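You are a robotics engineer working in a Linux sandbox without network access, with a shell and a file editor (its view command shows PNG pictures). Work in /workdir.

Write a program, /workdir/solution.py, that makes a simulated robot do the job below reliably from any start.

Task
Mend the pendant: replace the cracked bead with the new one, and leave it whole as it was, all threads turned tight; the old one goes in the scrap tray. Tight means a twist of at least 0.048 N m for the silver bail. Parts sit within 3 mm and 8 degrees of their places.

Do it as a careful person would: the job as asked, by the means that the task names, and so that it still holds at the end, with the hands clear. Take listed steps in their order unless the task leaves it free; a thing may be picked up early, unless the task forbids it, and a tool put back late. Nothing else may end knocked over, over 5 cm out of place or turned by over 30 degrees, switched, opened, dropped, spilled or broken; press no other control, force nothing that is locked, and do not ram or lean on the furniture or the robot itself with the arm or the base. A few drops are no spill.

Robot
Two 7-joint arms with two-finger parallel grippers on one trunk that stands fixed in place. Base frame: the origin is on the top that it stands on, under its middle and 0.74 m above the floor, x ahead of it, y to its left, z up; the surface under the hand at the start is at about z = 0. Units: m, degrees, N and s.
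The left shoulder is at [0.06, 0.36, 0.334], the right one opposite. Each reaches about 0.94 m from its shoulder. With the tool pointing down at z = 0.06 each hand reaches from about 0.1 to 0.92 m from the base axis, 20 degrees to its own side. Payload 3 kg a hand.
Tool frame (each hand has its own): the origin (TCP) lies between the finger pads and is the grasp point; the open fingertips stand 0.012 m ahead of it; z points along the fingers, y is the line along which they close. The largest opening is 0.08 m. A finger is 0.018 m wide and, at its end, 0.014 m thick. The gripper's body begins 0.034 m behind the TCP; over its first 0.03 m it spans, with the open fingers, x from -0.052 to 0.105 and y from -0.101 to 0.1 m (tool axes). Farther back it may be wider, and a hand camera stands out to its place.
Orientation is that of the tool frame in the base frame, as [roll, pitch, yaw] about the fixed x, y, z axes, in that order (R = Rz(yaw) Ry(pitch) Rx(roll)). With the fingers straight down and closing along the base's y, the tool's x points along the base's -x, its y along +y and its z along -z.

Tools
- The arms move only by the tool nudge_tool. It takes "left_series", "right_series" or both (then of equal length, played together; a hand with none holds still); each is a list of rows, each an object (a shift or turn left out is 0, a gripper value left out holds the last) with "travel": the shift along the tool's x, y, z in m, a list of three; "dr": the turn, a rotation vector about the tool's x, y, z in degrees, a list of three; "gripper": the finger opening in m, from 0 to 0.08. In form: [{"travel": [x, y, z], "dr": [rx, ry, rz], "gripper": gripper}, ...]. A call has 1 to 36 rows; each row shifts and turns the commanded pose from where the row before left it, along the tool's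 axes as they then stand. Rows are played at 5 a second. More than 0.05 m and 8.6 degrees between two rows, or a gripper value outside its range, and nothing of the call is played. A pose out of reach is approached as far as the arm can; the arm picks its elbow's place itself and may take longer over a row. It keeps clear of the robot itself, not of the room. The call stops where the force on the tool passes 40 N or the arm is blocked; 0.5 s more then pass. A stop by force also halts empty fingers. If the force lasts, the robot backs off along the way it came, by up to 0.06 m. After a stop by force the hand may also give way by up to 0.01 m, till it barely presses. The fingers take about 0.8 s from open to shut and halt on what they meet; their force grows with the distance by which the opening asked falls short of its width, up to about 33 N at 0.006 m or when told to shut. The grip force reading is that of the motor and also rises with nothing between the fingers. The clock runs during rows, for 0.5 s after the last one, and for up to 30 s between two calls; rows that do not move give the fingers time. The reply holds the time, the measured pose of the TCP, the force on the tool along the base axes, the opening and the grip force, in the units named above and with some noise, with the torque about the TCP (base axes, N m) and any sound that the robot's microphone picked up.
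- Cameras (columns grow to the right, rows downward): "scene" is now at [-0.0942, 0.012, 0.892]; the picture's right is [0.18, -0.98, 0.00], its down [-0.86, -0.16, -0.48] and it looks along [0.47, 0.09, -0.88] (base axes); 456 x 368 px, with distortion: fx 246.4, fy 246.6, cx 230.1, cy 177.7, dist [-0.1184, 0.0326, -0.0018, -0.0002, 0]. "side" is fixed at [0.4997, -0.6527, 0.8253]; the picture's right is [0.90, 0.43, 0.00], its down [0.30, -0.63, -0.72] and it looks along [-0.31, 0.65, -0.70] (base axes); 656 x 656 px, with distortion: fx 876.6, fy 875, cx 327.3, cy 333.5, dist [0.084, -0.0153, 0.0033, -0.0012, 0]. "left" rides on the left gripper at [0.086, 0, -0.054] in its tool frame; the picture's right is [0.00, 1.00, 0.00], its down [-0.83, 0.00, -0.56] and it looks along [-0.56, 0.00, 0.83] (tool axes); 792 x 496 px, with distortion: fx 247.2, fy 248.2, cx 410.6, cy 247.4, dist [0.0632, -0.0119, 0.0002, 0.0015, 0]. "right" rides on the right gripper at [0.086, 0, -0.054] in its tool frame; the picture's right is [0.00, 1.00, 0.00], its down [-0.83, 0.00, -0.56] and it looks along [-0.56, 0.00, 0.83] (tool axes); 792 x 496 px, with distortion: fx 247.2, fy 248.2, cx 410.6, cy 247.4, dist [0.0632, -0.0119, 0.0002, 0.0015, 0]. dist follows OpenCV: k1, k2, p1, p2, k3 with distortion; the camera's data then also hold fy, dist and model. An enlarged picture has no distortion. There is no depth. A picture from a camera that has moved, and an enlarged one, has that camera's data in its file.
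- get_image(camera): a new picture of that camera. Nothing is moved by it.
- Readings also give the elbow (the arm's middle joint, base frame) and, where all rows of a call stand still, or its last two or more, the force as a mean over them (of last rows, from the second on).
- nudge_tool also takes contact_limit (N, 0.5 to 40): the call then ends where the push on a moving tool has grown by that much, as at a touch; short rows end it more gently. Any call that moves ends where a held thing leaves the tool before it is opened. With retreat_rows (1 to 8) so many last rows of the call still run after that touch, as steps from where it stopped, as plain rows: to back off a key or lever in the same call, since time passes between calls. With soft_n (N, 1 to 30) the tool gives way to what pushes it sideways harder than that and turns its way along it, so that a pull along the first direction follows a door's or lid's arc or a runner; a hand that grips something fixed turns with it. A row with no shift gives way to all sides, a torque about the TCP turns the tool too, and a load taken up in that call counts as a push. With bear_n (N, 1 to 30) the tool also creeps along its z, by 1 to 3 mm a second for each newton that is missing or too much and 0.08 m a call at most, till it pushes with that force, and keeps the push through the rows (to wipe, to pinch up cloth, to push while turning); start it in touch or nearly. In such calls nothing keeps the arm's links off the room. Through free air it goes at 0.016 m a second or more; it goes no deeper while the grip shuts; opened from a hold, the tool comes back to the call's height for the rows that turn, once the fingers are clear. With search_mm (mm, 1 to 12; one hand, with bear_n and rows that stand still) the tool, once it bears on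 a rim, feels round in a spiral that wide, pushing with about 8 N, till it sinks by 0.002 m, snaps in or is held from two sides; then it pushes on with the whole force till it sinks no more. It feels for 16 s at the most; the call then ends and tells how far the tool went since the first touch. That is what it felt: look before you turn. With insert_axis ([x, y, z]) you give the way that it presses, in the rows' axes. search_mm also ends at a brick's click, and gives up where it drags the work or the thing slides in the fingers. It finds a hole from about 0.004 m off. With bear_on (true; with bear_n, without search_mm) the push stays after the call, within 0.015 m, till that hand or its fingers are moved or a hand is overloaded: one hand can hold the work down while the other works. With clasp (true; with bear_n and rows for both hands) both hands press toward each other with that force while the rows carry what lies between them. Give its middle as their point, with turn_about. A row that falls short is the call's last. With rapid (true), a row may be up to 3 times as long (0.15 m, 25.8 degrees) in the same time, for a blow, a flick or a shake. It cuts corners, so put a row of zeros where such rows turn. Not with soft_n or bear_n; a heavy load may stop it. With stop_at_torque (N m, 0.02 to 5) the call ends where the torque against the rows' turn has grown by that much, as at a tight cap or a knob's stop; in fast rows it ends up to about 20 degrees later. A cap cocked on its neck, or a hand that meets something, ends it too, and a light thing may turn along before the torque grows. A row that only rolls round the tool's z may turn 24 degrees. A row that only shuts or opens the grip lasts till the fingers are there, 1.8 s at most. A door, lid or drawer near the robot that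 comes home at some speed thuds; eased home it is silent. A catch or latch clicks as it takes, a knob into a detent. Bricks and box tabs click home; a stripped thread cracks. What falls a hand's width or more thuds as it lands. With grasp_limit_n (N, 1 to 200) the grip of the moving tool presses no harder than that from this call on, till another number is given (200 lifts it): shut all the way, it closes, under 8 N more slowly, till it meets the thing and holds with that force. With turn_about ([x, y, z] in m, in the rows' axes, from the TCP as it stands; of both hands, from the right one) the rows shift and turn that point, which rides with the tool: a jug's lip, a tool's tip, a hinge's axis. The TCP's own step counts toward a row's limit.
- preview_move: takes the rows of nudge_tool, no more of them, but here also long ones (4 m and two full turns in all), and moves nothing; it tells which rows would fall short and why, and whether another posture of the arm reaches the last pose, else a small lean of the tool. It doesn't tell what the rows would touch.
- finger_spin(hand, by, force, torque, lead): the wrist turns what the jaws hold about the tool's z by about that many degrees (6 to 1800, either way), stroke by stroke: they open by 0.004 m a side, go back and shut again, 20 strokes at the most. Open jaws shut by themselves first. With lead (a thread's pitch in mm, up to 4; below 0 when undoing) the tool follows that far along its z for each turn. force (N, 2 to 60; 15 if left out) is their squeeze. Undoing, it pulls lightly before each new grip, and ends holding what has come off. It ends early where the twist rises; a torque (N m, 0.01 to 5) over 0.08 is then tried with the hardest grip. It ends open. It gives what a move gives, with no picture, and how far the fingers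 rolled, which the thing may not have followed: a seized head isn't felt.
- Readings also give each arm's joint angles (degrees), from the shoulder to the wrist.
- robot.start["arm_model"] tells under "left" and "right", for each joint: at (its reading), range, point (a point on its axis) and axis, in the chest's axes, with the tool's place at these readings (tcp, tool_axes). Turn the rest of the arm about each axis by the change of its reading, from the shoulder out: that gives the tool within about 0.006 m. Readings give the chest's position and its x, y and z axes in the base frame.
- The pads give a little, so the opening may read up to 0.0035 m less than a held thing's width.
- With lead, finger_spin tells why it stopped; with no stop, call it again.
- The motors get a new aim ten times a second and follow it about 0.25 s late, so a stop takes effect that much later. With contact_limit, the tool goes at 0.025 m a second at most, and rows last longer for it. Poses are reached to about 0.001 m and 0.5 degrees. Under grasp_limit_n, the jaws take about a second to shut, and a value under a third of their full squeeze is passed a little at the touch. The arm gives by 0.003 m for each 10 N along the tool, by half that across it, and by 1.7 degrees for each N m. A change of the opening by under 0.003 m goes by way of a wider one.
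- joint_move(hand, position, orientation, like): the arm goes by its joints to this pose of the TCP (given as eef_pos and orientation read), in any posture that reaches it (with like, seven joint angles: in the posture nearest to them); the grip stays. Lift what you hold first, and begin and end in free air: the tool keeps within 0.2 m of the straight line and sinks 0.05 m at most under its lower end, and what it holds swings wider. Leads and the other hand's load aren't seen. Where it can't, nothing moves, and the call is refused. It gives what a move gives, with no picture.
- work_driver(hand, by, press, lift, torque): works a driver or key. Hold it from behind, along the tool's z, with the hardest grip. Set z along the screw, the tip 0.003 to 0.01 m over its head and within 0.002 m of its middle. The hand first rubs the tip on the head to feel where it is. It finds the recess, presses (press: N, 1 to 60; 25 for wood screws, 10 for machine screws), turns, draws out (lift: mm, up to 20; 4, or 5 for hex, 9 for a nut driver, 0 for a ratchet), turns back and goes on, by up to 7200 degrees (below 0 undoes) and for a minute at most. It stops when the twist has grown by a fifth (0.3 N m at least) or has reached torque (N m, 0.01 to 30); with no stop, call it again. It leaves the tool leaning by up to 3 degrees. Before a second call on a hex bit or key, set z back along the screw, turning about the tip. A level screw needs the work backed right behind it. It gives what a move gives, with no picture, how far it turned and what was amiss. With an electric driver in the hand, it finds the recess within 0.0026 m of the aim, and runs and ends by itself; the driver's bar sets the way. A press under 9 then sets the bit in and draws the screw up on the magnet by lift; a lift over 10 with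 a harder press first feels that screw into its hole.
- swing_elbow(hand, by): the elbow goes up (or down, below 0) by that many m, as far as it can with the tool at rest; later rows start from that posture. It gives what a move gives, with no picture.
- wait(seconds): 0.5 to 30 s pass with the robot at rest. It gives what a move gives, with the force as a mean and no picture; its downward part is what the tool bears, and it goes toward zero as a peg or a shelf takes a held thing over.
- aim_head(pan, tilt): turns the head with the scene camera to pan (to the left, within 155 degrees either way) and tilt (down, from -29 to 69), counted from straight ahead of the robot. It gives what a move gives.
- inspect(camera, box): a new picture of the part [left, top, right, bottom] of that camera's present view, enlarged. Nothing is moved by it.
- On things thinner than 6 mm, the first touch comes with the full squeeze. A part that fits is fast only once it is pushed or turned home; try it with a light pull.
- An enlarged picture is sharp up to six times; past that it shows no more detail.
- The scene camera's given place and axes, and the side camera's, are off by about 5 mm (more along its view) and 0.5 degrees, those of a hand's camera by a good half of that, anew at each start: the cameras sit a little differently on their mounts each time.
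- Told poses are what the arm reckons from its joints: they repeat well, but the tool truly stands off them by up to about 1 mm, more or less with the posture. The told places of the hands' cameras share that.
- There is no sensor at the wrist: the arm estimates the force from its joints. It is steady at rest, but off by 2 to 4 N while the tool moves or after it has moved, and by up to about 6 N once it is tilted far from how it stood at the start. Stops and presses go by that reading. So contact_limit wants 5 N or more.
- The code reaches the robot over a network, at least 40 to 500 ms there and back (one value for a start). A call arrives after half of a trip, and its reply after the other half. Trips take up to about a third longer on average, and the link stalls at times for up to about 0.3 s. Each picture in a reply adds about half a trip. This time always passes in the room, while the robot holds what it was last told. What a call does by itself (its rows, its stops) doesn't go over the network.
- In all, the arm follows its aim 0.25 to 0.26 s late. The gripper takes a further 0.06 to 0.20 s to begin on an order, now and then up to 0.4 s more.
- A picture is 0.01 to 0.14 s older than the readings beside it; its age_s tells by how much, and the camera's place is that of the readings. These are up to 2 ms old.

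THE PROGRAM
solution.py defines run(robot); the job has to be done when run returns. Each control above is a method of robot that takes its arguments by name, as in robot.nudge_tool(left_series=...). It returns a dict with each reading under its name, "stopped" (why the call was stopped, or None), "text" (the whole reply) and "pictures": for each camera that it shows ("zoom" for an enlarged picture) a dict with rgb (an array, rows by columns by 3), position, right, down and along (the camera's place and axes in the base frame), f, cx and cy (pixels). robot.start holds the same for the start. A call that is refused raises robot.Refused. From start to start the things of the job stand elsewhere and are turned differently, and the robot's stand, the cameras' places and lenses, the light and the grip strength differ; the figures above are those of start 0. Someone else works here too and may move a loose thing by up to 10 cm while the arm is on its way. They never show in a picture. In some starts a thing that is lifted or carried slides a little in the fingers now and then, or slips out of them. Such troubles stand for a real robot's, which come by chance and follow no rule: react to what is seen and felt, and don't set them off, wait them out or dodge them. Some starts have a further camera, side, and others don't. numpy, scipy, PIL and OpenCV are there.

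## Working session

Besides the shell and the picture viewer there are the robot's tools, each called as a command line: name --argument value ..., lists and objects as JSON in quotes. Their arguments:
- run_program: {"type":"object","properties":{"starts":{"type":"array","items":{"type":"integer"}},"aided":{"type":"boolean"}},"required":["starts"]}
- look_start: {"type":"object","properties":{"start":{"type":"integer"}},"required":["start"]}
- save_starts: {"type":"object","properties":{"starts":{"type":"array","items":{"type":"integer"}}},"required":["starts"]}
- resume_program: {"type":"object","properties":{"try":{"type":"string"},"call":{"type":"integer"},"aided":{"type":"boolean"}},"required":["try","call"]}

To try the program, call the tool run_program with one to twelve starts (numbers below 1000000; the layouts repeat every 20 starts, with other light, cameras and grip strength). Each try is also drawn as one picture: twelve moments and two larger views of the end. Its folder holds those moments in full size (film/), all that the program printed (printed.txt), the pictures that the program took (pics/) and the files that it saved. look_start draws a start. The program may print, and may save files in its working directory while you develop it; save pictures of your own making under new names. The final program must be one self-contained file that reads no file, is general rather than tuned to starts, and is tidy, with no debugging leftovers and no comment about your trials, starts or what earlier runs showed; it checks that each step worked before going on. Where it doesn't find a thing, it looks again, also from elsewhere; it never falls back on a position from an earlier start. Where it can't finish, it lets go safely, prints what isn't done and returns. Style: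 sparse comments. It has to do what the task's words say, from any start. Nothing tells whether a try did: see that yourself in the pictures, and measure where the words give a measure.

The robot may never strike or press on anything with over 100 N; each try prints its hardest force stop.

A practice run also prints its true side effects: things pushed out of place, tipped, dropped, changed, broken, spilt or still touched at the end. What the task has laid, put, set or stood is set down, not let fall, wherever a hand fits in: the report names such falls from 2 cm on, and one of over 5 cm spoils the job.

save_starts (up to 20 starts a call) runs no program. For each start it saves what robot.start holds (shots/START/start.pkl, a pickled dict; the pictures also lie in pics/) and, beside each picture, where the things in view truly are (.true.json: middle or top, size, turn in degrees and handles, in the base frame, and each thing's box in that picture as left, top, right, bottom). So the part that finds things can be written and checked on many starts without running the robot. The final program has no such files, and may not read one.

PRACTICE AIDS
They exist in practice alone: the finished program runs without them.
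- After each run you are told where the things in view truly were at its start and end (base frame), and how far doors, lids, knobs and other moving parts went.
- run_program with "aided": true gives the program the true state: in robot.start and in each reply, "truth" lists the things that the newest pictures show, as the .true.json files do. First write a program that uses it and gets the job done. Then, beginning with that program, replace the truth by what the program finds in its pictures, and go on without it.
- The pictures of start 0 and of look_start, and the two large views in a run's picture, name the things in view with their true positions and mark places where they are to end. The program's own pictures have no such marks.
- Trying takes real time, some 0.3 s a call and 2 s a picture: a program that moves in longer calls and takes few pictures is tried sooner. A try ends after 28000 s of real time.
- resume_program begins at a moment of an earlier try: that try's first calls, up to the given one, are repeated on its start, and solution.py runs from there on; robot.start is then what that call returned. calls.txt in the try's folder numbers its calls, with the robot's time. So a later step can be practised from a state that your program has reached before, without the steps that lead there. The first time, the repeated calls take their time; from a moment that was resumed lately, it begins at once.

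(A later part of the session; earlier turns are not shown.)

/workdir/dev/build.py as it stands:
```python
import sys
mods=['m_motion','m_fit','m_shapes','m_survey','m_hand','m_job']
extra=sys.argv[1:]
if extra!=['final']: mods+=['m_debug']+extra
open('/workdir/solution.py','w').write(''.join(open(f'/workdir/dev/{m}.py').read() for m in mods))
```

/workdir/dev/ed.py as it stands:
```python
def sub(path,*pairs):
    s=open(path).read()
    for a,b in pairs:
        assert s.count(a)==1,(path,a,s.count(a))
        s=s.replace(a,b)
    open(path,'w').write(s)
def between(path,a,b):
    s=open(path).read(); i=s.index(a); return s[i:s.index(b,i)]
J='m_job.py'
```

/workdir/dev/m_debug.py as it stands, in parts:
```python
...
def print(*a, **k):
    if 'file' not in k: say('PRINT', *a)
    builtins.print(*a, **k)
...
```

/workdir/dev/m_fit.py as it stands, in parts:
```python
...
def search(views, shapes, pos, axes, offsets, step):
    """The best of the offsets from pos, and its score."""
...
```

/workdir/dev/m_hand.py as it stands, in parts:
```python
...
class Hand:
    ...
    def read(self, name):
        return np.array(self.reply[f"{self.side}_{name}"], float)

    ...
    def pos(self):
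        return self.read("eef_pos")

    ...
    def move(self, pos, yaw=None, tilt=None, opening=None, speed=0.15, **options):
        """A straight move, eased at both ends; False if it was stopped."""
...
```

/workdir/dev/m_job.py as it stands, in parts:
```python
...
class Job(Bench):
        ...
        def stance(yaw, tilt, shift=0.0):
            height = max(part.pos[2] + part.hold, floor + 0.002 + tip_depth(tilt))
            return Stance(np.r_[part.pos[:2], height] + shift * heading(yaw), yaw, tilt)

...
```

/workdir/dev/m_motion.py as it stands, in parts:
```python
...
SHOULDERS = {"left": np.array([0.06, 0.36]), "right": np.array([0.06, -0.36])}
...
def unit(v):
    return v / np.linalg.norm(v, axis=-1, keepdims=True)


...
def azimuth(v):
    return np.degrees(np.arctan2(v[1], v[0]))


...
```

View /workdir/dev/a.png

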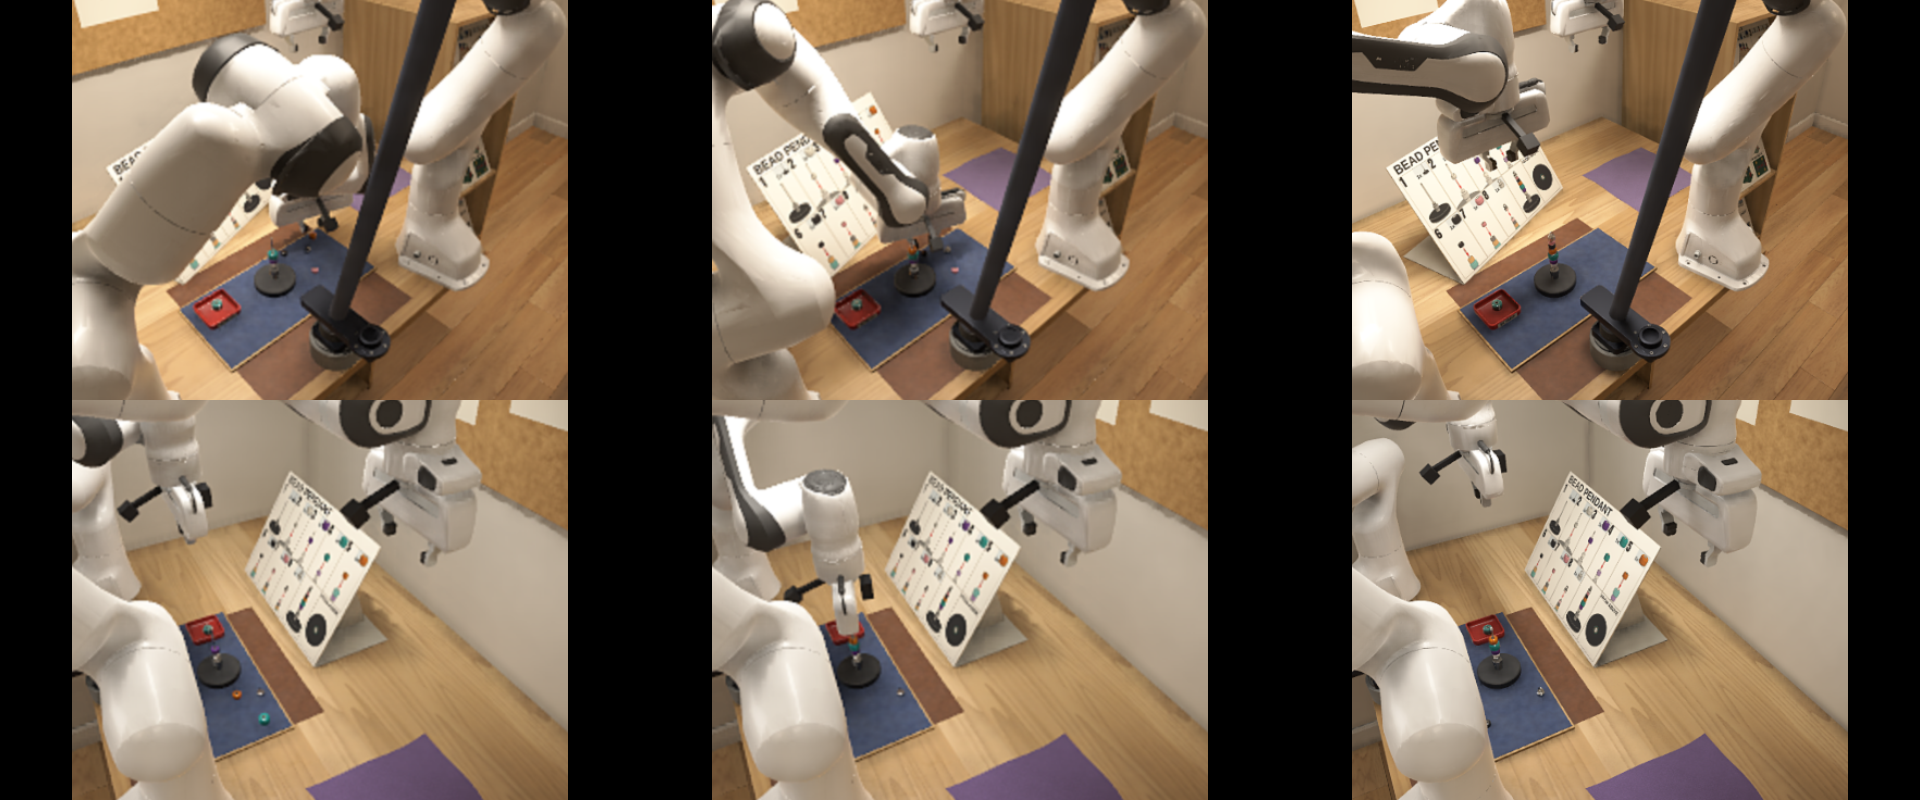

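```bash
cd /workdir/dev; cat > x_elbow.py <<'E'


def experiment(robot):
    h = Hand(robot, 'left')
    def rep(tag):
        e = h.read('elbow'); s = SHOULDERS['left']; d = unit(h.pos[:2] - s)
        print(tag, 'tcp', h.pos.round(3), 'elbow', e.round(3), 'side', round(float(d[0] * (e[1] - s[1]) - d[1] * (e[0] - s[0])), 3), h.read('joint angles'))
    rep('start')
    h.reply = robot.swing_elbow(hand='left', by=0.3); rep('swung'); print(h.reply['text'][:200], h.reply['time'])
    h.reply = robot.swing_elbow(hand='left', by=0.3); rep('swung again'); print(h.reply['time'])
    a = h.pos; b = np.array([0.45, 0.34, 0.41])
    for f in (.2, .4, .6, .8, 1):
        h.move(a + f * (b - a)); rep(f'home {f}')
    for p, y, t in (((.21, 0, .32), 0, 0), ((.27, -.16, .32), 0, 0), ((.3, .1, .32), 0, 0), ((.3, -.05, .32), -70, 0), ((.21, -.02, .19), -15, 0), ((.225, .12, .19), -47, 15), ((.225, .07, .19), -45, 15), ((.145, .03, .19), -23, 0), ((.125, -.067, .19), -179, 0), ((.21, -.02, .19), -15, 0), ((.116, -.105, .19), -8, 0), ((.116, -.105, .06), -8, 0), ((.116, -.105, .19), -8, 0), ((.21, -.02, .19), -15, 0)):
        h.move(np.array(p), y, t); rep(f'at {y} {t}')
E
python build.py x_elbow
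```

```text
(no output)
```

resume_program --try "runs/022_start43" --call 304 --aided true

```text
start 43: the program crashed; ended at 679 s after 0 calls; force stops 0; side effects: none; picture: runs/023_start43/film.png
truly, at the start (base frame, m): white bead middle [0.21, -0.02, 0.065], turned -90.0 degrees; purple bead middle [0.21, -0.02, 0.076], turned -90.0 degrees; new bead middle [0.124, -0.068, 0.016], turned 159.0 degrees; amber bead middle [0.21, -0.02, 0.105], turned -90.0 degrees; black bead middle [0.21, -0.02, 0.117], turned -90.0 degrees; pink bead middle [0.21, -0.02, 0.128], turned -90.0 degrees; silver bail middle [0.21, -0.02, 0.145], turned -90.0 degrees; cracked bead middle [0.21, -0.02, 0.091], turned -90.0 degrees; scrap tray top [0.225, 0.12, 0.012], turned 90.0 degrees; pendant leaflet middle [0.506, -0.036, 0.133], turned -71.0 degrees
truly, at the end (base frame, m): white bead middle [0.21, -0.02, 0.065], turned -90.0 degrees; purple bead middle [0.21, -0.02, 0.076], turned -90.0 degrees; new bead middle [0.21, -0.02, 0.091], turned -37.0 degrees; amber bead middle [0.21, -0.02, 0.105], turned -91.0 degrees; black bead middle [0.21, -0.02, 0.117], turned -89.0 degrees; pink bead middle [0.21, -0.02, 0.128], turned -88.0 degrees; silver bail middle [0.21, -0.02, 0.145], turned -91.0 degrees; cracked bead middle [0.232, 0.115, 0.02], turned -120.0 degrees; scrap tray top [0.225, 0.12, 0.012], turned 90.0 degrees; pendant vice middle [0.21, -0.02, 0.074], turned -90.0 degrees; blue work board middle [0.19, -0.02, 0.004], turned -90.0 degrees; scrap tray middle [0.225, 0.12, 0.017], turned -90.0 degrees; pendant leaflet middle [0.506, -0.036, 0.133], turned -71.0 degrees; purple cloth middle [0.377, -0.474, 0.0], its own corners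 [[0.249, -0.343, 0.001], [0.244, -0.592, 0.001], [0.497, -0.599, 0.001], [0.501, -0.35, 0.002]], 100% lying open
sim 678.6
Traceback (most recent call last):
  File "solution.py", line 1224, in run
    try: (globals().get('experiment') or _run)(Spy(robot))
         ~~~~~~~~~~~~~~~~~~~~~~~~~~~~~~~~~~~~~^^^^^^^^^^^^
  File "solution.py", line 1230, in experiment
    h = Hand(robot, 'left')
  File "solution.py", line 414, in __init__
    self.wide = robot.start["pictures"][side]
                ~~~~~~~~~~~~~~~~~~~~~~~^^^^^^
KeyError: 'left'
```

```bash
cd /workdir/dev; python - <<'E'
from ed import *
sub('x_elbow.py',("    h = Hand(robot, 'left')","    robot.start = robot.get_image(camera='left')\n    h = Hand(robot, 'left')"))
E
python build.py x_elbow
```

```text
(no output)
```

resume_program --try "runs/022_start43" --call 304 --aided true

```text
start 43: the program crashed; ended at 679 s after 1 calls; force stops 0; side effects: none; picture: runs/024_start43/film.png
truly, at the start (base frame, m): white bead middle [0.21, -0.02, 0.065], turned -90.0 degrees; purple bead middle [0.21, -0.02, 0.076], turned -90.0 degrees; new bead middle [0.124, -0.068, 0.016], turned 159.0 degrees; amber bead middle [0.21, -0.02, 0.105], turned -90.0 degrees; black bead middle [0.21, -0.02, 0.117], turned -90.0 degrees; pink bead middle [0.21, -0.02, 0.128], turned -90.0 degrees; silver bail middle [0.21, -0.02, 0.145], turned -90.0 degrees; cracked bead middle [0.21, -0.02, 0.091], turned -90.0 degrees; scrap tray top [0.225, 0.12, 0.012], turned 90.0 degrees; pendant leaflet middle [0.506, -0.036, 0.133], turned -71.0 degrees
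truly, at the end (base frame, m): white bead middle [0.21, -0.02, 0.065], turned -90.0 degrees; purple bead middle [0.21, -0.02, 0.076], turned -90.0 degrees; new bead middle [0.21, -0.02, 0.091], turned -37.0 degrees; amber bead middle [0.21, -0.02, 0.105], turned -91.0 degrees; black bead middle [0.21, -0.02, 0.117], turned -89.0 degrees; pink bead middle [0.21, -0.02, 0.128], turned -88.0 degrees; silver bail middle [0.21, -0.02, 0.145], turned -91.0 degrees; cracked bead middle [0.232, 0.115, 0.02], turned -120.0 degrees; scrap tray top [0.225, 0.12, 0.012], turned 90.0 degrees; pendant vice middle [0.21, -0.02, 0.074], turned -90.0 degrees; blue work board middle [0.19, -0.02, 0.004], turned -90.0 degrees; scrap tray middle [0.225, 0.12, 0.017], turned -90.0 degrees; pendant leaflet middle [0.506, -0.036, 0.133], turned -71.0 degrees; purple cloth middle [0.377, -0.474, 0.0], its own corners [[0.249, -0.343, 0.001], [0.244, -0.592, 0.001], [0.497, -0.599, 0.001], [0.501, -0.35, 0.002]], 100% lying open
sim 678.6
Traceback (most recent call last):
  File "solution.py", line 1224, in run
    try: (globals().get('experiment') or _run)(Spy(robot))
         ~~~~~~~~~~~~~~~~~~~~~~~~~~~~~~~~~~~~~^^^^^^^^^^^^
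  File "solution.py", line 1231, in experiment
    h = Hand(robot, 'left')
  File "solution.py", line 416, in __init__
    self.lens_axes = np.array([self.wide[k] for k in ("right", "down", "along")]) @ self.axes
                                                                                    ^^^^^^^^^
  File "solution.py", line 427, in axes
    return Rotation.from_euler("xyz", self.read("orientation"), degrees=True).as_matrix()
                                      ~~~~~~~~~^^^^^^^^^^^^^^^
  File "solution.py", line 419, in read
    return np.array(self.reply[f"{self.side}_{name}"], float)
                    ~~~~~~~~~~^^^^^^^^^^^^^^^^^^^^^^^
KeyError: 'left_orientation'
```

```bash
cd /workdir/dev; python - <<'E'
from ed import *
sub('x_elbow.py',("    robot.start = robot.get_image(camera='left')\n","    robot.start = dict(robot.start, pictures=robot.get_image(camera='left')['pictures'])\n"))
E
python build.py x_elbow
```

```text
(no output)
```

resume_program --try "runs/022_start43" --call 304 --aided true

```text
start 43: the program ran to its end; ended at 732 s after 22 calls; force stops 0; side effects: none; picture: runs/025_start43/film.png
truly, at the start (base frame, m): white bead middle [0.21, -0.02, 0.065], turned -90.0 degrees; purple bead middle [0.21, -0.02, 0.076], turned -90.0 degrees; new bead middle [0.124, -0.068, 0.016], turned 159.0 degrees; amber bead middle [0.21, -0.02, 0.105], turned -90.0 degrees; black bead middle [0.21, -0.02, 0.117], turned -90.0 degrees; pink bead middle [0.21, -0.02, 0.128], turned -90.0 degrees; silver bail middle [0.21, -0.02, 0.145], turned -90.0 degrees; cracked bead middle [0.21, -0.02, 0.091], turned -90.0 degrees; scrap tray top [0.225, 0.12, 0.012], turned 90.0 degrees; pendant leaflet middle [0.506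, -0.036, 0.133], turned -71.0 degrees
truly, at the end (base frame, m): white bead middle [0.21, -0.02, 0.065], turned -90.0 degrees; purple bead middle [0.21, -0.02, 0.076], turned -90.0 degrees; new bead middle [0.21, -0.02, 0.091], turned -37.0 degrees; amber bead middle [0.21, -0.02, 0.105], turned -91.0 degrees; black bead middle [0.21, -0.02, 0.117], turned -89.0 degrees; pink bead middle [0.21, -0.02, 0.128], turned -88.0 degrees; silver bail middle [0.21, -0.02, 0.145], turned -91.0 degrees; cracked bead middle [0.232, 0.115, 0.02], turned -120.0 degrees; scrap tray top [0.225, 0.12, 0.012], turned 90.0 degrees; pendant vice middle [0.21, -0.02, 0.074], turned -90.0 degrees; blue work board middle [0.19, -0.02, 0.004], turned -90.0 degrees; scrap tray middle [0.225, 0.12, 0.017], turned -90.0 degrees; pendant leaflet middle [0.506, -0.036, 0.133], turned -71.0 degrees; purple cloth middle [0.377, -0.474, 0.0], its own corners [[0.249, -0.343, 0.001], [0.244, -0.592, 0.001], [0.497, -0.599, 0.001], [0.501, -0.35, 0.002]], 100% lying open
.2000  40.9000 147.4000 149.6000 -22.2000  68.1000  74.6000]
home 0.6 tcp [0.2690 0.0720 0.3400] elbow [0.0930 0.5110 0.6220] side 0.115 [-93.1000  40.1000 150.6000 150.0000 -20.1000  67.8000  71.3000]
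home 0.8 tcp [0.2740 0.0800 0.3410] elbow [0.0770 0.5080 0.6250] side 0.104 [-97.8000  39.6000 153.5000 150.3000 -18.1000  67.7000  68.3000]
home 1 tcp [0.2800 0.0870 0.3420] elbow [0.0630 0.5060 0.6260] side 0.094 [-102.0000   39.4000  156.0000  150.6000  -16.4000   67.5000   65.5000]
at 0 0 tcp [ 0.2090 -0.0000  0.3200] elbow [0.1360 0.4600 0.6360] side 0.108 [-74.9000  33.1000 145.0000 147.1000 -20.7000  62.5000  84.6000]
at 0 0 tcp [ 0.2710 -0.1590  0.3200] elbow [0.0810 0.2620 0.6450] side -0.017 [-61.8000  -4.5000 128.7000 116.9000   4.0000  60.3000  65.1000]
at 0 0 tcp [0.2970 0.0780 0.3180] elbow [0.1090 0.5070 0.6220] side 0.132 [-90.2000  38.8000 143.1000 150.2000 -24.7000  64.9000  70.2000]
at -70 0 tcp [ 0.3000 -0.0500  0.3200] elbow [0.1580 0.3910 0.6440] side 0.1 [-59.7000  21.9000 123.1000 132.8000 -20.9000  61.1000   5.8000]
at -15 0 tcp [ 0.2100 -0.0190  0.1900] elbow [0.1240 0.3560 0.6540] side 0.058 [-66.9000  13.9000 133.2000 153.4000 -17.1000  37.4000  65.8000]
at -47 15 tcp [0.2240 0.1190 0.1900] elbow [0.1550 0.4820 0.6220] side 0.147 [-77.4000  34.8000 127.0000 162.2000 -27.8000  60.1000  30.1000]
at -45 15 tcp [0.2260 0.0700 0.1910] elbow [0.1620 0.4250 0.6370] side 0.121 [-67.4000  26.3000 123.2000 155.8000 -21.3000  56.4000  31.1000]
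at -23 0 tcp [0.1440 0.0310 0.1890] elbow [0.1340 0.4210 0.6460] side 0.087 [-71.6000  26.3000 142.1000 164.8000 -25.3000  39.2000  70.8000]
at -179 0 tcp [ 0.1250 -0.0670  0.1900] elbow [0.2030 0.3310 0.6260] side 0.137 [-22.2000  25.3000 100.7000 147.3000 -37.0000  44.2000 -71.1000]
at -15 0 tcp [ 0.2100 -0.0200  0.1900] elbow [0.1320 0.3580 0.6530] side 0.066 [-62.1000  14.8000 128.0000 153.1000 -18.7000  37.6000  66.7000]
at -8 0 tcp [ 0.1160 -0.1060  0.1900] elbow [0.0710 0.2800 0.6500] side 0.001 [-48.1000   0.4000 131.1000 142.5000  -0.3000  37.9000  75.6000]
at -8 0 tcp [ 0.1170 -0.1040  0.0590] elbow [0.1950 0.2000 0.5850] side 0.114 [ 34.4000  27.8000  42.1000 139.5000 -45.7000  26.3000 107.8000]
at -8 0 tcp [ 0.1160 -0.1060  0.1910] elbow [0.0440 0.2780 0.6500] side -0.025 [ -0.9000  -4.6000  84.6000 142.6000   7.2000  38.0000  69.7000]
at -15 0 tcp [ 0.2100 -0.0190  0.1900] elbow [-0.0040  0.3050  0.6490] side -0.08 [ 14.2000 -16.8000  57.1000 153.0000  22.9000  38.6000  37.2000]
sim 731.6
```

```bash
cd /workdir; head -8 runs/025_start43/printed.txt; cat runs/025_start43/log.txt | cut -c1-200; python - <<'E'
import pickle,glob
f=glob.glob('shots/*/start.pkl')[0]
s=pickle.load(open(f,'rb'))
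import pprint; pprint.pprint(s['arm_model']['left'],width=200)
E
```

```text
start tcp [0.2100 0.0000 0.3200] elbow [0.1620 0.4660 0.6260] side 0.135 [-67.8000  36.1000 138.5000 146.7000 -25.4000  64.2000  88.3000]
swung tcp [0.2100 0.0000 0.3200] elbow [0.1200 0.4550 0.6410] side 0.092 [-79.8000  31.4000 149.1000 147.3000 -17.3000  61.4000  81.6000]
time: 680.2
left_eef_pos: [0.2101, 0.0, 0.3199]
left_orientation: [-179.8, -0.3, -180.0]
left_contact_force: [0.7, -0.4, -0.5]
left_ft_torque: [0.15, 0.06, 0.06]
left_width: 0.0302
 678.6 PRINT start tcp [0.2100 0.0000 0.3200] elbow [0.1620 0.4660 0.6260] side 0.135 [-67.8000  36.1000 138.5000 146.7000 -25.4000  64.2000  88.3000]
 680.2 swing_elbow {'hand': 'left', 'by': 0.3} [0.2101, 0.0, 0.3199] [0.7, -0.4, -0.5] w 0.0302 rolled None | None
 680.2 PRINT swung tcp [0.2100 0.0000 0.3200] elbow [0.1200 0.4550 0.6410] side 0.092 [-79.8000  31.4000 149.1000 147.3000 -17.3000  61.4000  81.6000]
 680.2 PRINT time: 680.2
left_eef_pos: [0.2101, 0.0, 0.3199]
left_orientation: [-179.8, -0.3, -180.0]
left_contact_force: [0.7, -0.4, -0.5]
left_ft_torque: [0.15, 0.06, 0.06]
left_width: 0.0302
left_grip_force: 0. 680.2
 681.4 swing_elbow {'hand': 'left', 'by': 0.3} [0.2101, 0.0, 0.3201] [1.3, 1.2, -0.1] w 0.0302 rolled None | None
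 681.4 PRINT swung again tcp [0.2100 0.0000 0.3200] elbow [0.0900 0.4460 0.6480] side 0.061 [-90.1000  29.0000 158.6000 147.6000 -11.4000  60.1000  76.7000]
 681.4 PRINT 681.4
 684.0 nudge_tool {} [0.2561, 0.0522, 0.3368] [-0.3, 1.1, 0.9] w 0.0302 rolled None | stopped in row 5 (left hand): the arm was blocked (forearm on something outside); the comm
 684.0 PRINT home 0.2 tcp [0.2560 0.0520 0.3370] elbow [0.1320 0.5100 0.6150] side 0.141 [-81.5000  41.2000 143.4000 148.7000 -24.9000  68.4000  78.9000]
 686.0 nudge_tool {} [0.2643, 0.065, 0.3393] [0.3, 0.1, -0.5] w 0.0302 rolled None | stopped in row 3 (left hand): the arm was blocked (forearm on something outside); the comm
 686.0 PRINT home 0.4 tcp [0.2640 0.0650 0.3390] elbow [0.1090 0.5130 0.6180] side 0.127 [-88.2000  40.9000 147.4000 149.6000 -22.2000  68.1000  74.6000]
 687.9 nudge_tool {} [0.2691, 0.0722, 0.3402] [0.5, 1.2, -0.1] w 0.0302 rolled None | stopped in row 2 (left hand): the arm was blocked (forearm on something outside); the comm
 687.9 PRINT home 0.6 tcp [0.2690 0.0720 0.3400] elbow [0.0930 0.5110 0.6220] side 0.115 [-93.1000  40.1000 150.6000 150.0000 -20.1000  67.8000  71.3000]
 689.8 nudge_tool {} [0.2745, 0.0802, 0.3407] [-0.6, 0.5, 0.1] w 0.0302 rolled None | stopped in row 3 (left hand): the arm was blocked (forearm on something outside); the comm
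 689.8 PRINT home 0.8 tcp [0.2740 0.0800 0.3410] elbow [0.0770 0.5080 0.6250] side 0.104 [-97.8000  39.6000 153.5000 150.3000 -18.1000  67.7000  68.3000]
 692.0 nudge_tool {} [0.2802, 0.0871, 0.3418] [0.7, 1.0, 0.4] w 0.0302 rolled None | stopped in row 3 (left hand): the arm was blocked (forearm on something outside); the comm
 692.0 PRINT home 1 tcp [0.2800 0.0870 0.3420] elbow [0.0630 0.5060 0.6260] side 0.094 [-102.0000   39.4000  156.0000  150.6000  -16.4000   67.5000   65.5000]
 694.0 PRINT at 0 0 tcp [ 0.2090 -0.0000  0.3200] elbow [0.1360 0.4600 0.6360] side 0.108 [-74.9000  33.1000 145.0000 147.1000 -20.7000  62.5000  84.6000]
 696.3 PRINT at 0 0 tcp [ 0.2710 -0.1590  0.3200] elbow [0.0810 0.2620 0.6450] side -0.017 [-61.8000  -4.5000 128.7000 116.9000   4.0000  60.3000  65.1000]
 699.8 nudge_tool {} [0.2971, 0.0784, 0.3179] [-0.2, 0.4, 0.5] w 0.0302 rolled None | stopped in row 11 (left hand): the arm was blocked (forearm on something outside); the com
 699.8 PRINT at 0 0 tcp [0.2970 0.0780 0.3180] elbow [0.1090 0.5070 0.6220] side 0.132 [-90.2000  38.8000 143.1000 150.2000 -24.7000  64.9000  70.2000]
 703.0 PRINT at -70 0 tcp [ 0.3000 -0.0500  0.3200] elbow [0.1580 0.3910 0.6440] side 0.1 [-59.7000  21.9000 123.1000 132.8000 -20.9000  61.1000   5.8000]
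 705.7 PRINT at -15 0 tcp [ 0.2100 -0.0190  0.1900] elbow [0.1240 0.3560 0.6540] side 0.058 [-66.9000  13.9000 133.2000 153.4000 -17.1000  37.4000  65.8000]
 707.8 PRINT at -47 15 tcp [0.2240 0.1190 0.1900] elbow [0.1550 0.4820 0.6220] side 0.147 [-77.4000  34.8000 127.0000 162.2000 -27.8000  60.1000  30.1000]
 709.2 PRINT at -45 15 tcp [0.2260 0.0700 0.1910] elbow [0.1620 0.4250 0.6370] side 0.121 [-67.4000  26.3000 123.2000 155.8000 -21.3000  56.4000  31.1000]
 711.1 PRINT at -23 0 tcp [0.1440 0.0310 0.1890] elbow [0.1340 0.4210 0.6460] side 0.087 [-71.6000  26.3000 142.1000 164.8000 -25.3000  39.2000  70.8000]
 716.4 PRINT at -179 0 tcp [ 0.1250 -0.0670  0.1900] elbow [0.2030 0.3310 0.6260] side 0.137 [-22.2000  25.3000 100.7000 147.3000 -37.0000  44.2000 -71.1000]
 722.0 PRINT at -15 0 tcp [ 0.2100 -0.0200  0.1900] elbow [0.1320 0.3580 0.6530] side 0.066 [-62.1000  14.8000 128.0000 153.1000 -18.7000  37.6000  66.7000]
 724.1 PRINT at -8 0 tcp [ 0.1160 -0.1060  0.1900] elbow [0.0710 0.2800 0.6500] side 0.001 [-48.1000   0.4000 131.1000 142.5000  -0.3000  37.9000  75.6000]
 727.3 PRINT at -8 0 tcp [ 0.1170 -0.1040  0.0590] elbow [0.1950 0.2000 0.5850] side 0.114 [ 34.4000  27.8000  42.1000 139.5000 -45.7000  26.3000 107.8000]
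 729.4 PRINT at -8 0 tcp [ 0.1160 -0.1060  0.1910] elbow [0.0440 0.2780 0.6500] side -0.025 [ -0.9000  -4.6000  84.6000 142.6000   7.2000  38.0000  69.7000]
 731.6 PRINT at -15 0 tcp [ 0.2100 -0.0190  0.1900] elbow [-0.0040  0.3050  0.6490] side -0.08 [ 14.2000 -16.8000  57.1000 153.0000  22.9000  38.6000  37.2000]
 731.6 END; cpu 1 wall 46
{'at': [5.78, 5.55, 2.74, 110.83, -0.28, 63.61, 8.65],
 'axis': [[0.0, 0.0, -1.0], [0.1007, 0.9949, 0.0], [-0.0963, 0.0097, -0.9953], [0.1479, 0.989, -0.0046], [-0.8857, 0.1345, 0.4443], [0.15, 0.9887, -0.0002], [-0.0002, 0.0002, 1.0]],
 'point': [[0.06, 0.36, 0.0], [0.06, 0.36, 0.0], [0.0904, 0.3569, 0.3146], [0.1716, 0.3447, 0.3066], [0.5481, 0.288, 0.2099], [0.5481, 0.288, 0.2099], [0.6351, 0.2748, 0.1029]],
 'range': [[-164.0, 164.0], [-99.0, 99.0], [-164.0, 164.0], [6.0, 174.0], [-164.0, 164.0], [-33.0, 179.0], [-209.0, 119.0]],
 'slides': [False, False, False, False, False, False, False],
 'tcp': [0.6351, 0.2748, 0.0029],
 'tool_axes': [[-1.0, -0.0003, -0.0002], [-0.0003, 1.0, -0.0002], [0.0002, -0.0002, -1.0]]}
```

```bash
cd /workdir/dev; cat > x_elbow.py <<'E'


def experiment(robot):
    robot.start = dict(robot.start, pictures=robot.get_image(camera='left')['pictures'])
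    h = Hand(robot, 'left')
    def rep(tag):
        e = h.read('elbow'); s = SHOULDERS['left']; d = unit(h.pos[:2] - s)
        print(tag, h.reply['time'], 'tcp', h.pos.round(3).tolist(), 'elbow', e.round(3).tolist(), 'side', round(float(d[0] * (e[1] - s[1]) - d[1] * (e[0] - s[0])), 3), h.read('joint angles').tolist())
    def untwist():
        q = h.read('joint angles'); az = azimuth(h.pos[:2] - SHOULDERS[h.side])
        like = [-h.sign * az, 0, 0, q[3], 0, q[5], h.sign * (h.stance.yaw - az)]
        try:
            h.reply = robot.joint_move(hand=h.side, position=h.pos.tolist(), orientation=h.read('orientation').tolist(), like=[float(v) for v in like])
            print(h.reply['text'][-300:].split('\n')[-1], h.reply['stopped'])
        except robot.Refused as e: print('refused', e)
        rep('untwisted')
    rep('start')
    h.move(np.array([.21, -.02, .22]), -15, 0); rep('hover')
    untwist()
    for p, y, t in (((.21, 0, .32), 0, 0), ((.38, .08, .36), 0, 0), ((.45, .34, .41), 0, 0), ((.38, .08, .36), 0, 0), ((.21, 0, .32), 0, 0), ((.27, -.16, .32), 0, 0), ((.36, .08, .32), 0, 0), ((.3, -.05, .32), -70, 0), ((.21, -.02, .19), -15, 0), ((.225, .12, .19), -47, 15), ((.145, .03, .19), -23, 0), ((.125, -.067, .19), -179, 0), ((.125, -.067, .06), -179, 0), ((.125, -.067, .19), -179, 0), ((.21, -.02, .19), -15, 0)):
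        h.move(np.array(p), y, t); rep(f'at {y} {t}')
    untwist()
E
python build.py x_elbow
```

```text
(no output)
```

resume_program --try "runs/022_start43" --call 304 --aided true

```text
start 43: the program ran to its end; ended at 731 s after 19 calls; force stops 0; side effects: none; picture: runs/026_start43/film.png
truly, at the start (base frame, m): white bead middle [0.21, -0.02, 0.065], turned -90.0 degrees; purple bead middle [0.21, -0.02, 0.076], turned -90.0 degrees; new bead middle [0.124, -0.068, 0.016], turned 159.0 degrees; amber bead middle [0.21, -0.02, 0.105], turned -90.0 degrees; black bead middle [0.21, -0.02, 0.117], turned -90.0 degrees; pink bead middle [0.21, -0.02, 0.128], turned -90.0 degrees; silver bail middle [0.21, -0.02, 0.145], turned -90.0 degrees; cracked bead middle [0.21, -0.02, 0.091], turned -90.0 degrees; scrap tray top [0.225, 0.12, 0.012], turned 90.0 degrees; pendant leaflet middle [0.506, -0.036, 0.133], turned -71.0 degrees
truly, at the end (base frame, m): white bead middle [0.21, -0.02, 0.065], turned -90.0 degrees; purple bead middle [0.21, -0.02, 0.076], turned -90.0 degrees; new bead middle [0.21, -0.02, 0.091], turned -37.0 degrees; amber bead middle [0.21, -0.02, 0.105], turned -91.0 degrees; black bead middle [0.21, -0.02, 0.117], turned -89.0 degrees; pink bead middle [0.21, -0.02, 0.128], turned -88.0 degrees; silver bail middle [0.21, -0.02, 0.145], turned -91.0 degrees; cracked bead middle [0.232, 0.115, 0.02], turned -120.0 degrees; scrap tray top [0.225, 0.12, 0.012], turned 90.0 degrees; pendant vice middle [0.21, -0.02, 0.074], turned -90.0 degrees; blue work board middle [0.19, -0.02, 0.004], turned -90.0 degrees; scrap tray middle [0.225, 0.12, 0.017], turned -90.0 degrees; pendant leaflet middle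 [0.506, -0.036, 0.133], turned -71.0 degrees; purple cloth middle [0.377, -0.474, 0.0], its own corners [[0.249, -0.343, 0.001], [0.244, -0.592, 0.001], [0.497, -0.599, 0.001], [0.501, -0.35, 0.002]], 100% lying open
start 678.6 tcp [0.21, 0.0, 0.32] elbow [0.162, 0.466, 0.626] side 0.135 [-67.8, 36.1, 138.5, 146.7, -25.4, 64.2, 88.3]
hover 680.9 tcp [0.211, -0.02, 0.22] elbow [0.157, 0.391, 0.644] side 0.101 [-59.1, 22.5, 125.6, 151.3, -26.2, 45.4, 72.5]
chest axes: [[1.0, 0.0, 0.0], [0.0, 1.0, 0.0], [0.0, 0.0, 1.0]] None
untwisted 685.4 tcp [0.211, -0.02, 0.22] elbow [0.059, 0.354, 0.661] side -0.003 [65.9, -13.7, 2.7, 152.3, 0.6, 41.6, 52.9]
at 0 0 687.3 tcp [0.21, 0.001, 0.32] elbow [0.02, 0.422, 0.652] side -0.013 [62.5, -27.5, 4.6, 148.3, 2.7, 58.8, 65.0]
at 0 0 690.0 tcp [0.38, 0.081, 0.36] elbow [0.043, 0.408, 0.657] side 0.025 [52.7, -22.9, -10.5, 137.8, -4.7, 65.1, 45.2]
at 0 0 693.1 tcp [0.449, 0.339, 0.41] elbow [-0.011, 0.477, 0.631] side 0.113 [40.7, -36.3, -30.5, 136.6, -18.0, 76.4, 19.7]
at 0 0 696.3 tcp [0.379, 0.08, 0.36] elbow [0.044, 0.411, 0.656] side 0.028 [54.3, -23.2, -11.9, 138.1, -5.2, 64.7, 45.6]
at 0 0 698.8 tcp [0.21, 0.0, 0.32] elbow [0.023, 0.421, 0.653] side -0.011 [63.3, -27.1, 3.9, 147.9, 1.9, 59.1, 65.8]
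at 0 0 701.1 tcp [0.269, -0.16, 0.32] elbow [0.098, 0.27, 0.646] side 0.002 [61.4, 2.9, 6.8, 116.8, -0.4, 60.5, 68.0]
at 0 0 704.1 tcp [0.358, 0.081, 0.319] elbow [0.037, 0.408, 0.656] side 0.019 [51.8, -23.7, -8.2, 144.9, -3.9, 58.5, 46.2]
at -70 0 707.2 tcp [0.301, -0.051, 0.32] elbow [0.076, 0.347, 0.66] side 0.007 [66.2, -11.3, -6.4, 133.2, -1.3, 58.3, -9.2]
at -15 0 709.9 tcp [0.21, -0.02, 0.19] elbow [0.068, 0.333, 0.659] side -0.002 [66.1, -9.7, 2.4, 153.7, 0.8, 35.8, 53.0]
at -47 15 712.0 tcp [0.224, 0.12, 0.19] elbow [0.052, 0.414, 0.656] side 0.024 [64.8, -23.6, -11.2, 163.8, -2.9, 54.1, 10.1]
at -23 0 713.9 tcp [0.145, 0.03, 0.19] elbow [0.035, 0.395, 0.658] side -0.015 [69.2, -21.9, 7.3, 165.4, 4.8, 36.6, 48.8]
at -179 0 719.2 tcp [0.126, -0.067, 0.19] elbow [0.073, 0.312, 0.657] side 0.005 [89.5, -6.0, -8.5, 149.5, -1.3, 36.2, -96.6]
at -179 0 721.6 tcp [0.125, -0.066, 0.06] elbow [0.087, 0.198, 0.617] side 0.002 [80.2, 15.5, 0.9, 149.2, -1.9, 15.7, -96.0]
at -179 0 723.8 tcp [0.125, -0.066, 0.19] elbow [0.065, 0.312, 0.657] side -0.002 [77.7, -6.1, 3.7, 149.8, 0.8, 36.1, -98.2]
at -15 0 729.3 tcp [0.211, -0.02, 0.189] elbow [0.062, 0.329, 0.659] side -0.01 [59.0, -9.6, 9.7, 153.6, 2.8, 35.7, 51.3]
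chest axes: [[1.0, 0.0, 0.0], [0.0, 1.0, 0.0], [0.0, 0.0, 1.0]] None
untwisted 730.4 tcp [0.211, -0.02, 0.189] elbow [0.067, 0.331, 0.659] side -0.004 [64.4, -9.5, 4.1, 153.7, 1.2, 35.7, 52.4]
sim 730.4
```

```bash
cd /workdir; cat runs/026_start43/printed.txt | cut -c1-200
```

```text
start 678.6 tcp [0.21, 0.0, 0.32] elbow [0.162, 0.466, 0.626] side 0.135 [-67.8, 36.1, 138.5, 146.7, -25.4, 64.2, 88.3]
hover 680.9 tcp [0.211, -0.02, 0.22] elbow [0.157, 0.391, 0.644] side 0.101 [-59.1, 22.5, 125.6, 151.3, -26.2, 45.4, 72.5]
chest axes: [[1.0, 0.0, 0.0], [0.0, 1.0, 0.0], [0.0, 0.0, 1.0]] None
untwisted 685.4 tcp [0.211, -0.02, 0.22] elbow [0.059, 0.354, 0.661] side -0.003 [65.9, -13.7, 2.7, 152.3, 0.6, 41.6, 52.9]
at 0 0 687.3 tcp [0.21, 0.001, 0.32] elbow [0.02, 0.422, 0.652] side -0.013 [62.5, -27.5, 4.6, 148.3, 2.7, 58.8, 65.0]
at 0 0 690.0 tcp [0.38, 0.081, 0.36] elbow [0.043, 0.408, 0.657] side 0.025 [52.7, -22.9, -10.5, 137.8, -4.7, 65.1, 45.2]
at 0 0 693.1 tcp [0.449, 0.339, 0.41] elbow [-0.011, 0.477, 0.631] side 0.113 [40.7, -36.3, -30.5, 136.6, -18.0, 76.4, 19.7]
at 0 0 696.3 tcp [0.379, 0.08, 0.36] elbow [0.044, 0.411, 0.656] side 0.028 [54.3, -23.2, -11.9, 138.1, -5.2, 64.7, 45.6]
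at 0 0 698.8 tcp [0.21, 0.0, 0.32] elbow [0.023, 0.421, 0.653] side -0.011 [63.3, -27.1, 3.9, 147.9, 1.9, 59.1, 65.8]
at 0 0 701.1 tcp [0.269, -0.16, 0.32] elbow [0.098, 0.27, 0.646] side 0.002 [61.4, 2.9, 6.8, 116.8, -0.4, 60.5, 68.0]
at 0 0 704.1 tcp [0.358, 0.081, 0.319] elbow [0.037, 0.408, 0.656] side 0.019 [51.8, -23.7, -8.2, 144.9, -3.9, 58.5, 46.2]
at -70 0 707.2 tcp [0.301, -0.051, 0.32] elbow [0.076, 0.347, 0.66] side 0.007 [66.2, -11.3, -6.4, 133.2, -1.3, 58.3, -9.2]
at -15 0 709.9 tcp [0.21, -0.02, 0.19] elbow [0.068, 0.333, 0.659] side -0.002 [66.1, -9.7, 2.4, 153.7, 0.8, 35.8, 53.0]
at -47 15 712.0 tcp [0.224, 0.12, 0.19] elbow [0.052, 0.414, 0.656] side 0.024 [64.8, -23.6, -11.2, 163.8, -2.9, 54.1, 10.1]
at -23 0 713.9 tcp [0.145, 0.03, 0.19] elbow [0.035, 0.395, 0.658] side -0.015 [69.2, -21.9, 7.3, 165.4, 4.8, 36.6, 48.8]
at -179 0 719.2 tcp [0.126, -0.067, 0.19] elbow [0.073, 0.312, 0.657] side 0.005 [89.5, -6.0, -8.5, 149.5, -1.3, 36.2, -96.6]
at -179 0 721.6 tcp [0.125, -0.066, 0.06] elbow [0.087, 0.198, 0.617] side 0.002 [80.2, 15.5, 0.9, 149.2, -1.9, 15.7, -96.0]
at -179 0 723.8 tcp [0.125, -0.066, 0.19] elbow [0.065, 0.312, 0.657] side -0.002 [77.7, -6.1, 3.7, 149.8, 0.8, 36.1, -98.2]
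at -15 0 729.3 tcp [0.211, -0.02, 0.189] elbow [0.062, 0.329, 0.659] side -0.01 [59.0, -9.6, 9.7, 153.6, 2.8, 35.7, 51.3]
chest axes: [[1.0, 0.0, 0.0], [0.0, 1.0, 0.0], [0.0, 0.0, 1.0]] None
untwisted 730.4 tcp [0.211, -0.02, 0.189] elbow [0.067, 0.331, 0.659] side -0.004 [64.4, -9.5, 4.1, 153.7, 1.2, 35.7, 52.4]
sim 730.4
```

```bash
cd /workdir
python - <<'E'
import re,glob,numpy as np
rows=[]
for f in sorted(glob.glob('runs/02[012]*/log.txt')):
    for l in open(f):
        m=re.search(r'measure (.*?) (True|False) fit \[(.*?)\] score (\S+) moved .*? n=(\d+) up \[(.*?)\] (\[.*\]) true \[(.*?)\] tilt (\d+)',l)
        if not m: continue
        p=np.array(m[3].split(),float); t=np.array(m[8].split(','),float); up=float(m[6].split(',')[2])
        rows.append((f.split('/')[1],l[:6],m[1],m[2],round(np.linalg.norm((p-t)[:2])*1000,1),float(m[4]),up,int(m[9]),m[7],p,t))
for name in ('bail','pink bead','black bead','amber bead','new bead'):
    s=[r[5] for r in rows if r[2]==name and r[4]<4 and r[7]<10 and r[6]>.9]; print(name,'upright true',len(s),np.percentile(s,[0,5,50]))
for r in rows:
    if r[7]>=10 or r[6]<.9 or r[4]>=4:
        if r[0][:3]=='022' and (r[5]>.3 or r[4]<8): print(*r[:9],r[9].round(3).tolist(),r[10].tolist())
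E
```

```text
bail upright true 84 [0.63 0.7  0.73]
pink bead upright true 75 [0.73 0.74 0.77]
black bead upright true 69 [0.68 0.7  0.75]
amber bead upright true 95 [0.64  0.707 0.81 ]
new bead upright true 95 [0.59 0.68 0.74]
022_start40  681.4 pink bead False 241.7 0.51 -0.0 0 [[-0.38, -0.29, 0.27], 4.4] [0.236, 0.121, 0.019] [0.205, -0.119, 0.013]
022_start40  681.4 pink bead False 218.0 0.41 -0.0 0 [] [0.259, 0.092, 0.015] [0.205, -0.119, 0.013]
022_start40  681.4 pink bead False 278.1 0.43 0.0 0 [] [0.26, 0.154, 0.015] [0.205, -0.119, 0.013]
022_start41  242.6 pink bead False 209.1 0.31 0.0 0 [] [0.204, 0.26, 0.015] [0.224, 0.052, 0.031]
022_start41  242.6 pink bead False 144.7 0.41 0.0 0 [] [0.257, 0.193, 0.019] [0.224, 0.052, 0.031]
022_start41  242.6 pink bead False 147.4 0.41 0.0 0 [] [0.258, 0.195, 0.015] [0.224, 0.052, 0.031]
022_start41  242.6 pink bead False 209.7 0.33 0.0 0 [] [0.251, 0.26, 0.015] [0.224, 0.052, 0.031]
022_start41  242.6 pink bead False 201.6 0.4 0.0 0 [] [0.258, 0.251, 0.015] [0.224, 0.052, 0.031]
022_start41  247.8 pink bead False 146.5 0.39 0.0 0 [] [0.259, 0.194, 0.015] [0.224, 0.052, 0.031]
022_start41  247.8 pink bead False 218.1 0.31 0.0 0 [] [0.206, 0.269, 0.015] [0.224, 0.052, 0.031]
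022_start41  247.8 pink bead False 209.1 0.33 0.0 0 [] [0.251, 0.259, 0.015] [0.224, 0.052, 0.031]
022_start41  247.8 pink bead False 201.6 0.39 0.0 0 [] [0.259, 0.251, 0.015] [0.224, 0.052, 0.031]
022_start41  247.8 pink bead False 146.6 0.39 -0.0 0 [] [0.259, 0.194, 0.015] [0.224, 0.052, 0.031]
022_start41  253.6 pink bead False 141.6 0.39 0.0 0 [] [0.192, 0.19, 0.019] [0.224, 0.052, 0.031]
022_start41  253.6 pink bead False 137.1 0.35 -0.0 0 [] [0.199, 0.187, 0.015] [0.224, 0.052, 0.031]
022_start41  253.6 pink bead False 387.9 0.32 0.0 0 [] [0.498, -0.222, 0.007] [0.224, 0.052, 0.031]
022_start41  253.6 pink bead True 194.2 0.45 0.0 0 [[0.95, -0.37, 0.02], 2.6] [0.192, 0.244, 0.015] [0.224, 0.052, 0.031]
022_start42  381.7 black bead True 139.0 0.46 -0.0 0 [[0.16, -0.3, -0.16], 0.7] [0.211, -0.068, 0.031] [0.142, -0.189, 0.014]
022_start43  449.7 pink bead False 230.5 0.46 -0.0 0 [[-0.39, -0.29, 0.39], 4.5] [0.24, 0.117, 0.019] [0.175, -0.104, 0.013]
022_start43  449.7 pink bead False 216.0 0.45 -0.0 0 [] [0.261, 0.094, 0.015] [0.175, -0.104, 0.013]
022_start43  449.7 pink bead False 270.3 0.42 0.0 0 [] [0.261, 0.152, 0.015] [0.175, -0.104, 0.013]
022_start46  404.6 black bead True 295.9 0.49 0.0 0 [[-0.09, -0.31, -0.03], 1.8] [0.225, 0.22, 0.016] [0.237, -0.076, 0.014]
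022_start47  298.7 amber bead False 130.6 0.36 -0.0 0 [] [0.291, -0.085, 0.017] [0.208, 0.016, 0.033]
022_start47  298.7 amber bead False 145.8 0.36 0.0 0 [] [0.26, -0.12, 0.021] [0.208, 0.016, 0.033]
022_start47  513.4 pink bead True 113.9 0.48 -0.0 0 [[-0.03, -0.3, 0.38], 2.7] [0.32, -0.141, 0.011] [0.206, -0.135, 0.013]
022_start48  317.8 pink bead False 215.1 0.34 0.0 0 [] [0.196, 0.255, 0.015] [0.217, 0.041, 0.031]
022_start48  317.8 pink bead False 222.1 0.32 0.0 0 [] [0.251, 0.26, 0.015] [0.217, 0.041, 0.031]
022_start48  317.8 pink bead False 157.2 0.4 0.0 0 [] [0.257, 0.193, 0.019] [0.217, 0.041, 0.031]
022_start48  317.8 pink bead False 213.9 0.4 0.0 0 [] [0.259, 0.251, 0.015] [0.217, 0.041, 0.031]
022_start48  317.8 pink bead False 159.9 0.41 0.0 0 [] [0.259, 0.195, 0.015] [0.217, 0.041, 0.031]
022_start48  323.5 pink bead False 214.9 0.33 0.0 0 [] [0.196, 0.255, 0.015] [0.217, 0.041, 0.031]
022_start48  323.5 pink bead False 213.8 0.39 0.0 0 [] [0.259, 0.251, 0.015] [0.217, 0.041, 0.031]
022_start48  323.5 pink bead False 157.0 0.4 0.0 0 [] [0.257, 0.193, 0.019] [0.217, 0.041, 0.031]
022_start48  323.5 pink bead False 221.7 0.33 0.0 0 [] [0.251, 0.26, 0.015] [0.217, 0.041, 0.031]
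022_start48  323.5 pink bead False 213.9 0.38 0.0 0 [] [0.196, 0.254, 0.015] [0.217, 0.041, 0.031]
022_start48  330.1 pink bead False 270.6 0.31 0.0 0 [] [0.412, -0.147, 0.007] [0.217, 0.041, 0.031]
022_start48  336.6 pink bead False 217.0 0.38 0.0 0 [] [0.256, 0.254, 0.015] [0.217, 0.041, 0.031]
022_start48  336.6 pink bead False 159.0 0.4 0.0 0 [] [0.257, 0.195, 0.019] [0.217, 0.041, 0.031]
022_start48  336.6 pink bead False 215.3 0.33 0.0 0 [] [0.191, 0.255, 0.015] [0.217, 0.041, 0.031]
022_start48  336.6 pink bead False 217.1 0.34 0.0 0 [] [0.254, 0.255, 0.015] [0.217, 0.041, 0.031]
022_start48  345.4 pink bead False 218.8 0.32 0.0 0 [] [0.202, 0.259, 0.015] [0.217, 0.041, 0.031]
022_start48  345.4 pink bead False 220.8 0.34 0.0 0 [] [0.248, 0.26, 0.015] [0.217, 0.041, 0.031]
022_start48  557.6 black bead True 477.5 0.73 0.0 0 [[0.13, -0.3, -0.78], 1.2] [0.536, 0.303, 0.008] [0.265, -0.09, 0.014]
022_start49    9.8 new bead True 3.8 0.76 1.0 180 [[-0.87, -0.28, 0.27], 0.8] [0.318, -0.196, 0.008] [0.319, -0.192, 0.008]
022_start49  375.5 new bead True 0.4 0.74 1.0 180 [[-0.75, -0.3, 0.08], 0.1] [0.319, -0.192, 0.008] [0.319, -0.192, 0.008]
022_start50  207.3 pink bead False 162.2 0.36 0.0 0 [] [0.193, 0.201, 0.015] [0.227, 0.042, 0.031]
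022_start50  407.3 black bead True 246.8 0.46 0.0 0 [[-0.18, -0.29, 0.05], 2.3] [0.224, 0.214, 0.02] [0.249, -0.031, 0.014]
022_start51  475.6 black bead False 115.6 0.37 -0.0 0 [] [0.193, 0.137, 0.016] [0.264, 0.046, 0.014]
022_start51  475.6 black bead False 79.4 0.36 -0.0 0 [] [0.2, 0.092, 0.012] [0.264, 0.046, 0.014]
022_start51  475.6 black bead False 126.1 0.42 0.0 0 [] [0.195, 0.152, 0.016] [0.264, 0.046, 0.014]
022_start51  480.9 black bead False 84.9 0.32 -0.0 0 [] [0.194, 0.094, 0.016] [0.264, 0.046, 0.014]
022_start51  480.9 black bead False 115.5 0.37 0.0 0 [] [0.193, 0.137, 0.016] [0.264, 0.046, 0.014]
022_start51  480.9 black bead False 125.5 0.4 0.0 0 [] [0.195, 0.151, 0.016] [0.264, 0.046, 0.014]
022_start51  486.7 black bead False 83.8 0.35 0.0 0 [] [0.21, -0.018, 0.031] [0.264, 0.046, 0.014]
022_start51  486.7 black bead False 124.2 0.37 -0.0 0 [] [0.199, 0.152, 0.02] [0.264, 0.046, 0.014]
022_start51  486.7 black bead False 101.6 0.4 0.0 0 [] [0.258, 0.147, 0.016] [0.264, 0.046, 0.014]
022_start51  486.7 black bead False 125.7 0.42 0.0 0 [] [0.211, 0.16, 0.016] [0.264, 0.046, 0.014]
022_start51  486.7 black bead False 115.2 0.36 0.0 0 [] [0.246, 0.16, 0.016] [0.264, 0.046, 0.014]
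022_start51  494.1 black bead True 290.1 0.61 -0.0 0 [[0.15, -0.31, -0.52], 0.4] [0.513, 0.194, 0.008] [0.264, 0.046, 0.014]
022_start53  423.5 black bead True 84.5 0.49 0.0 0 [[-0.14, -0.3, 0.03], 2.1] [0.224, -0.239, 0.02] [0.265, -0.165, 0.014]
```

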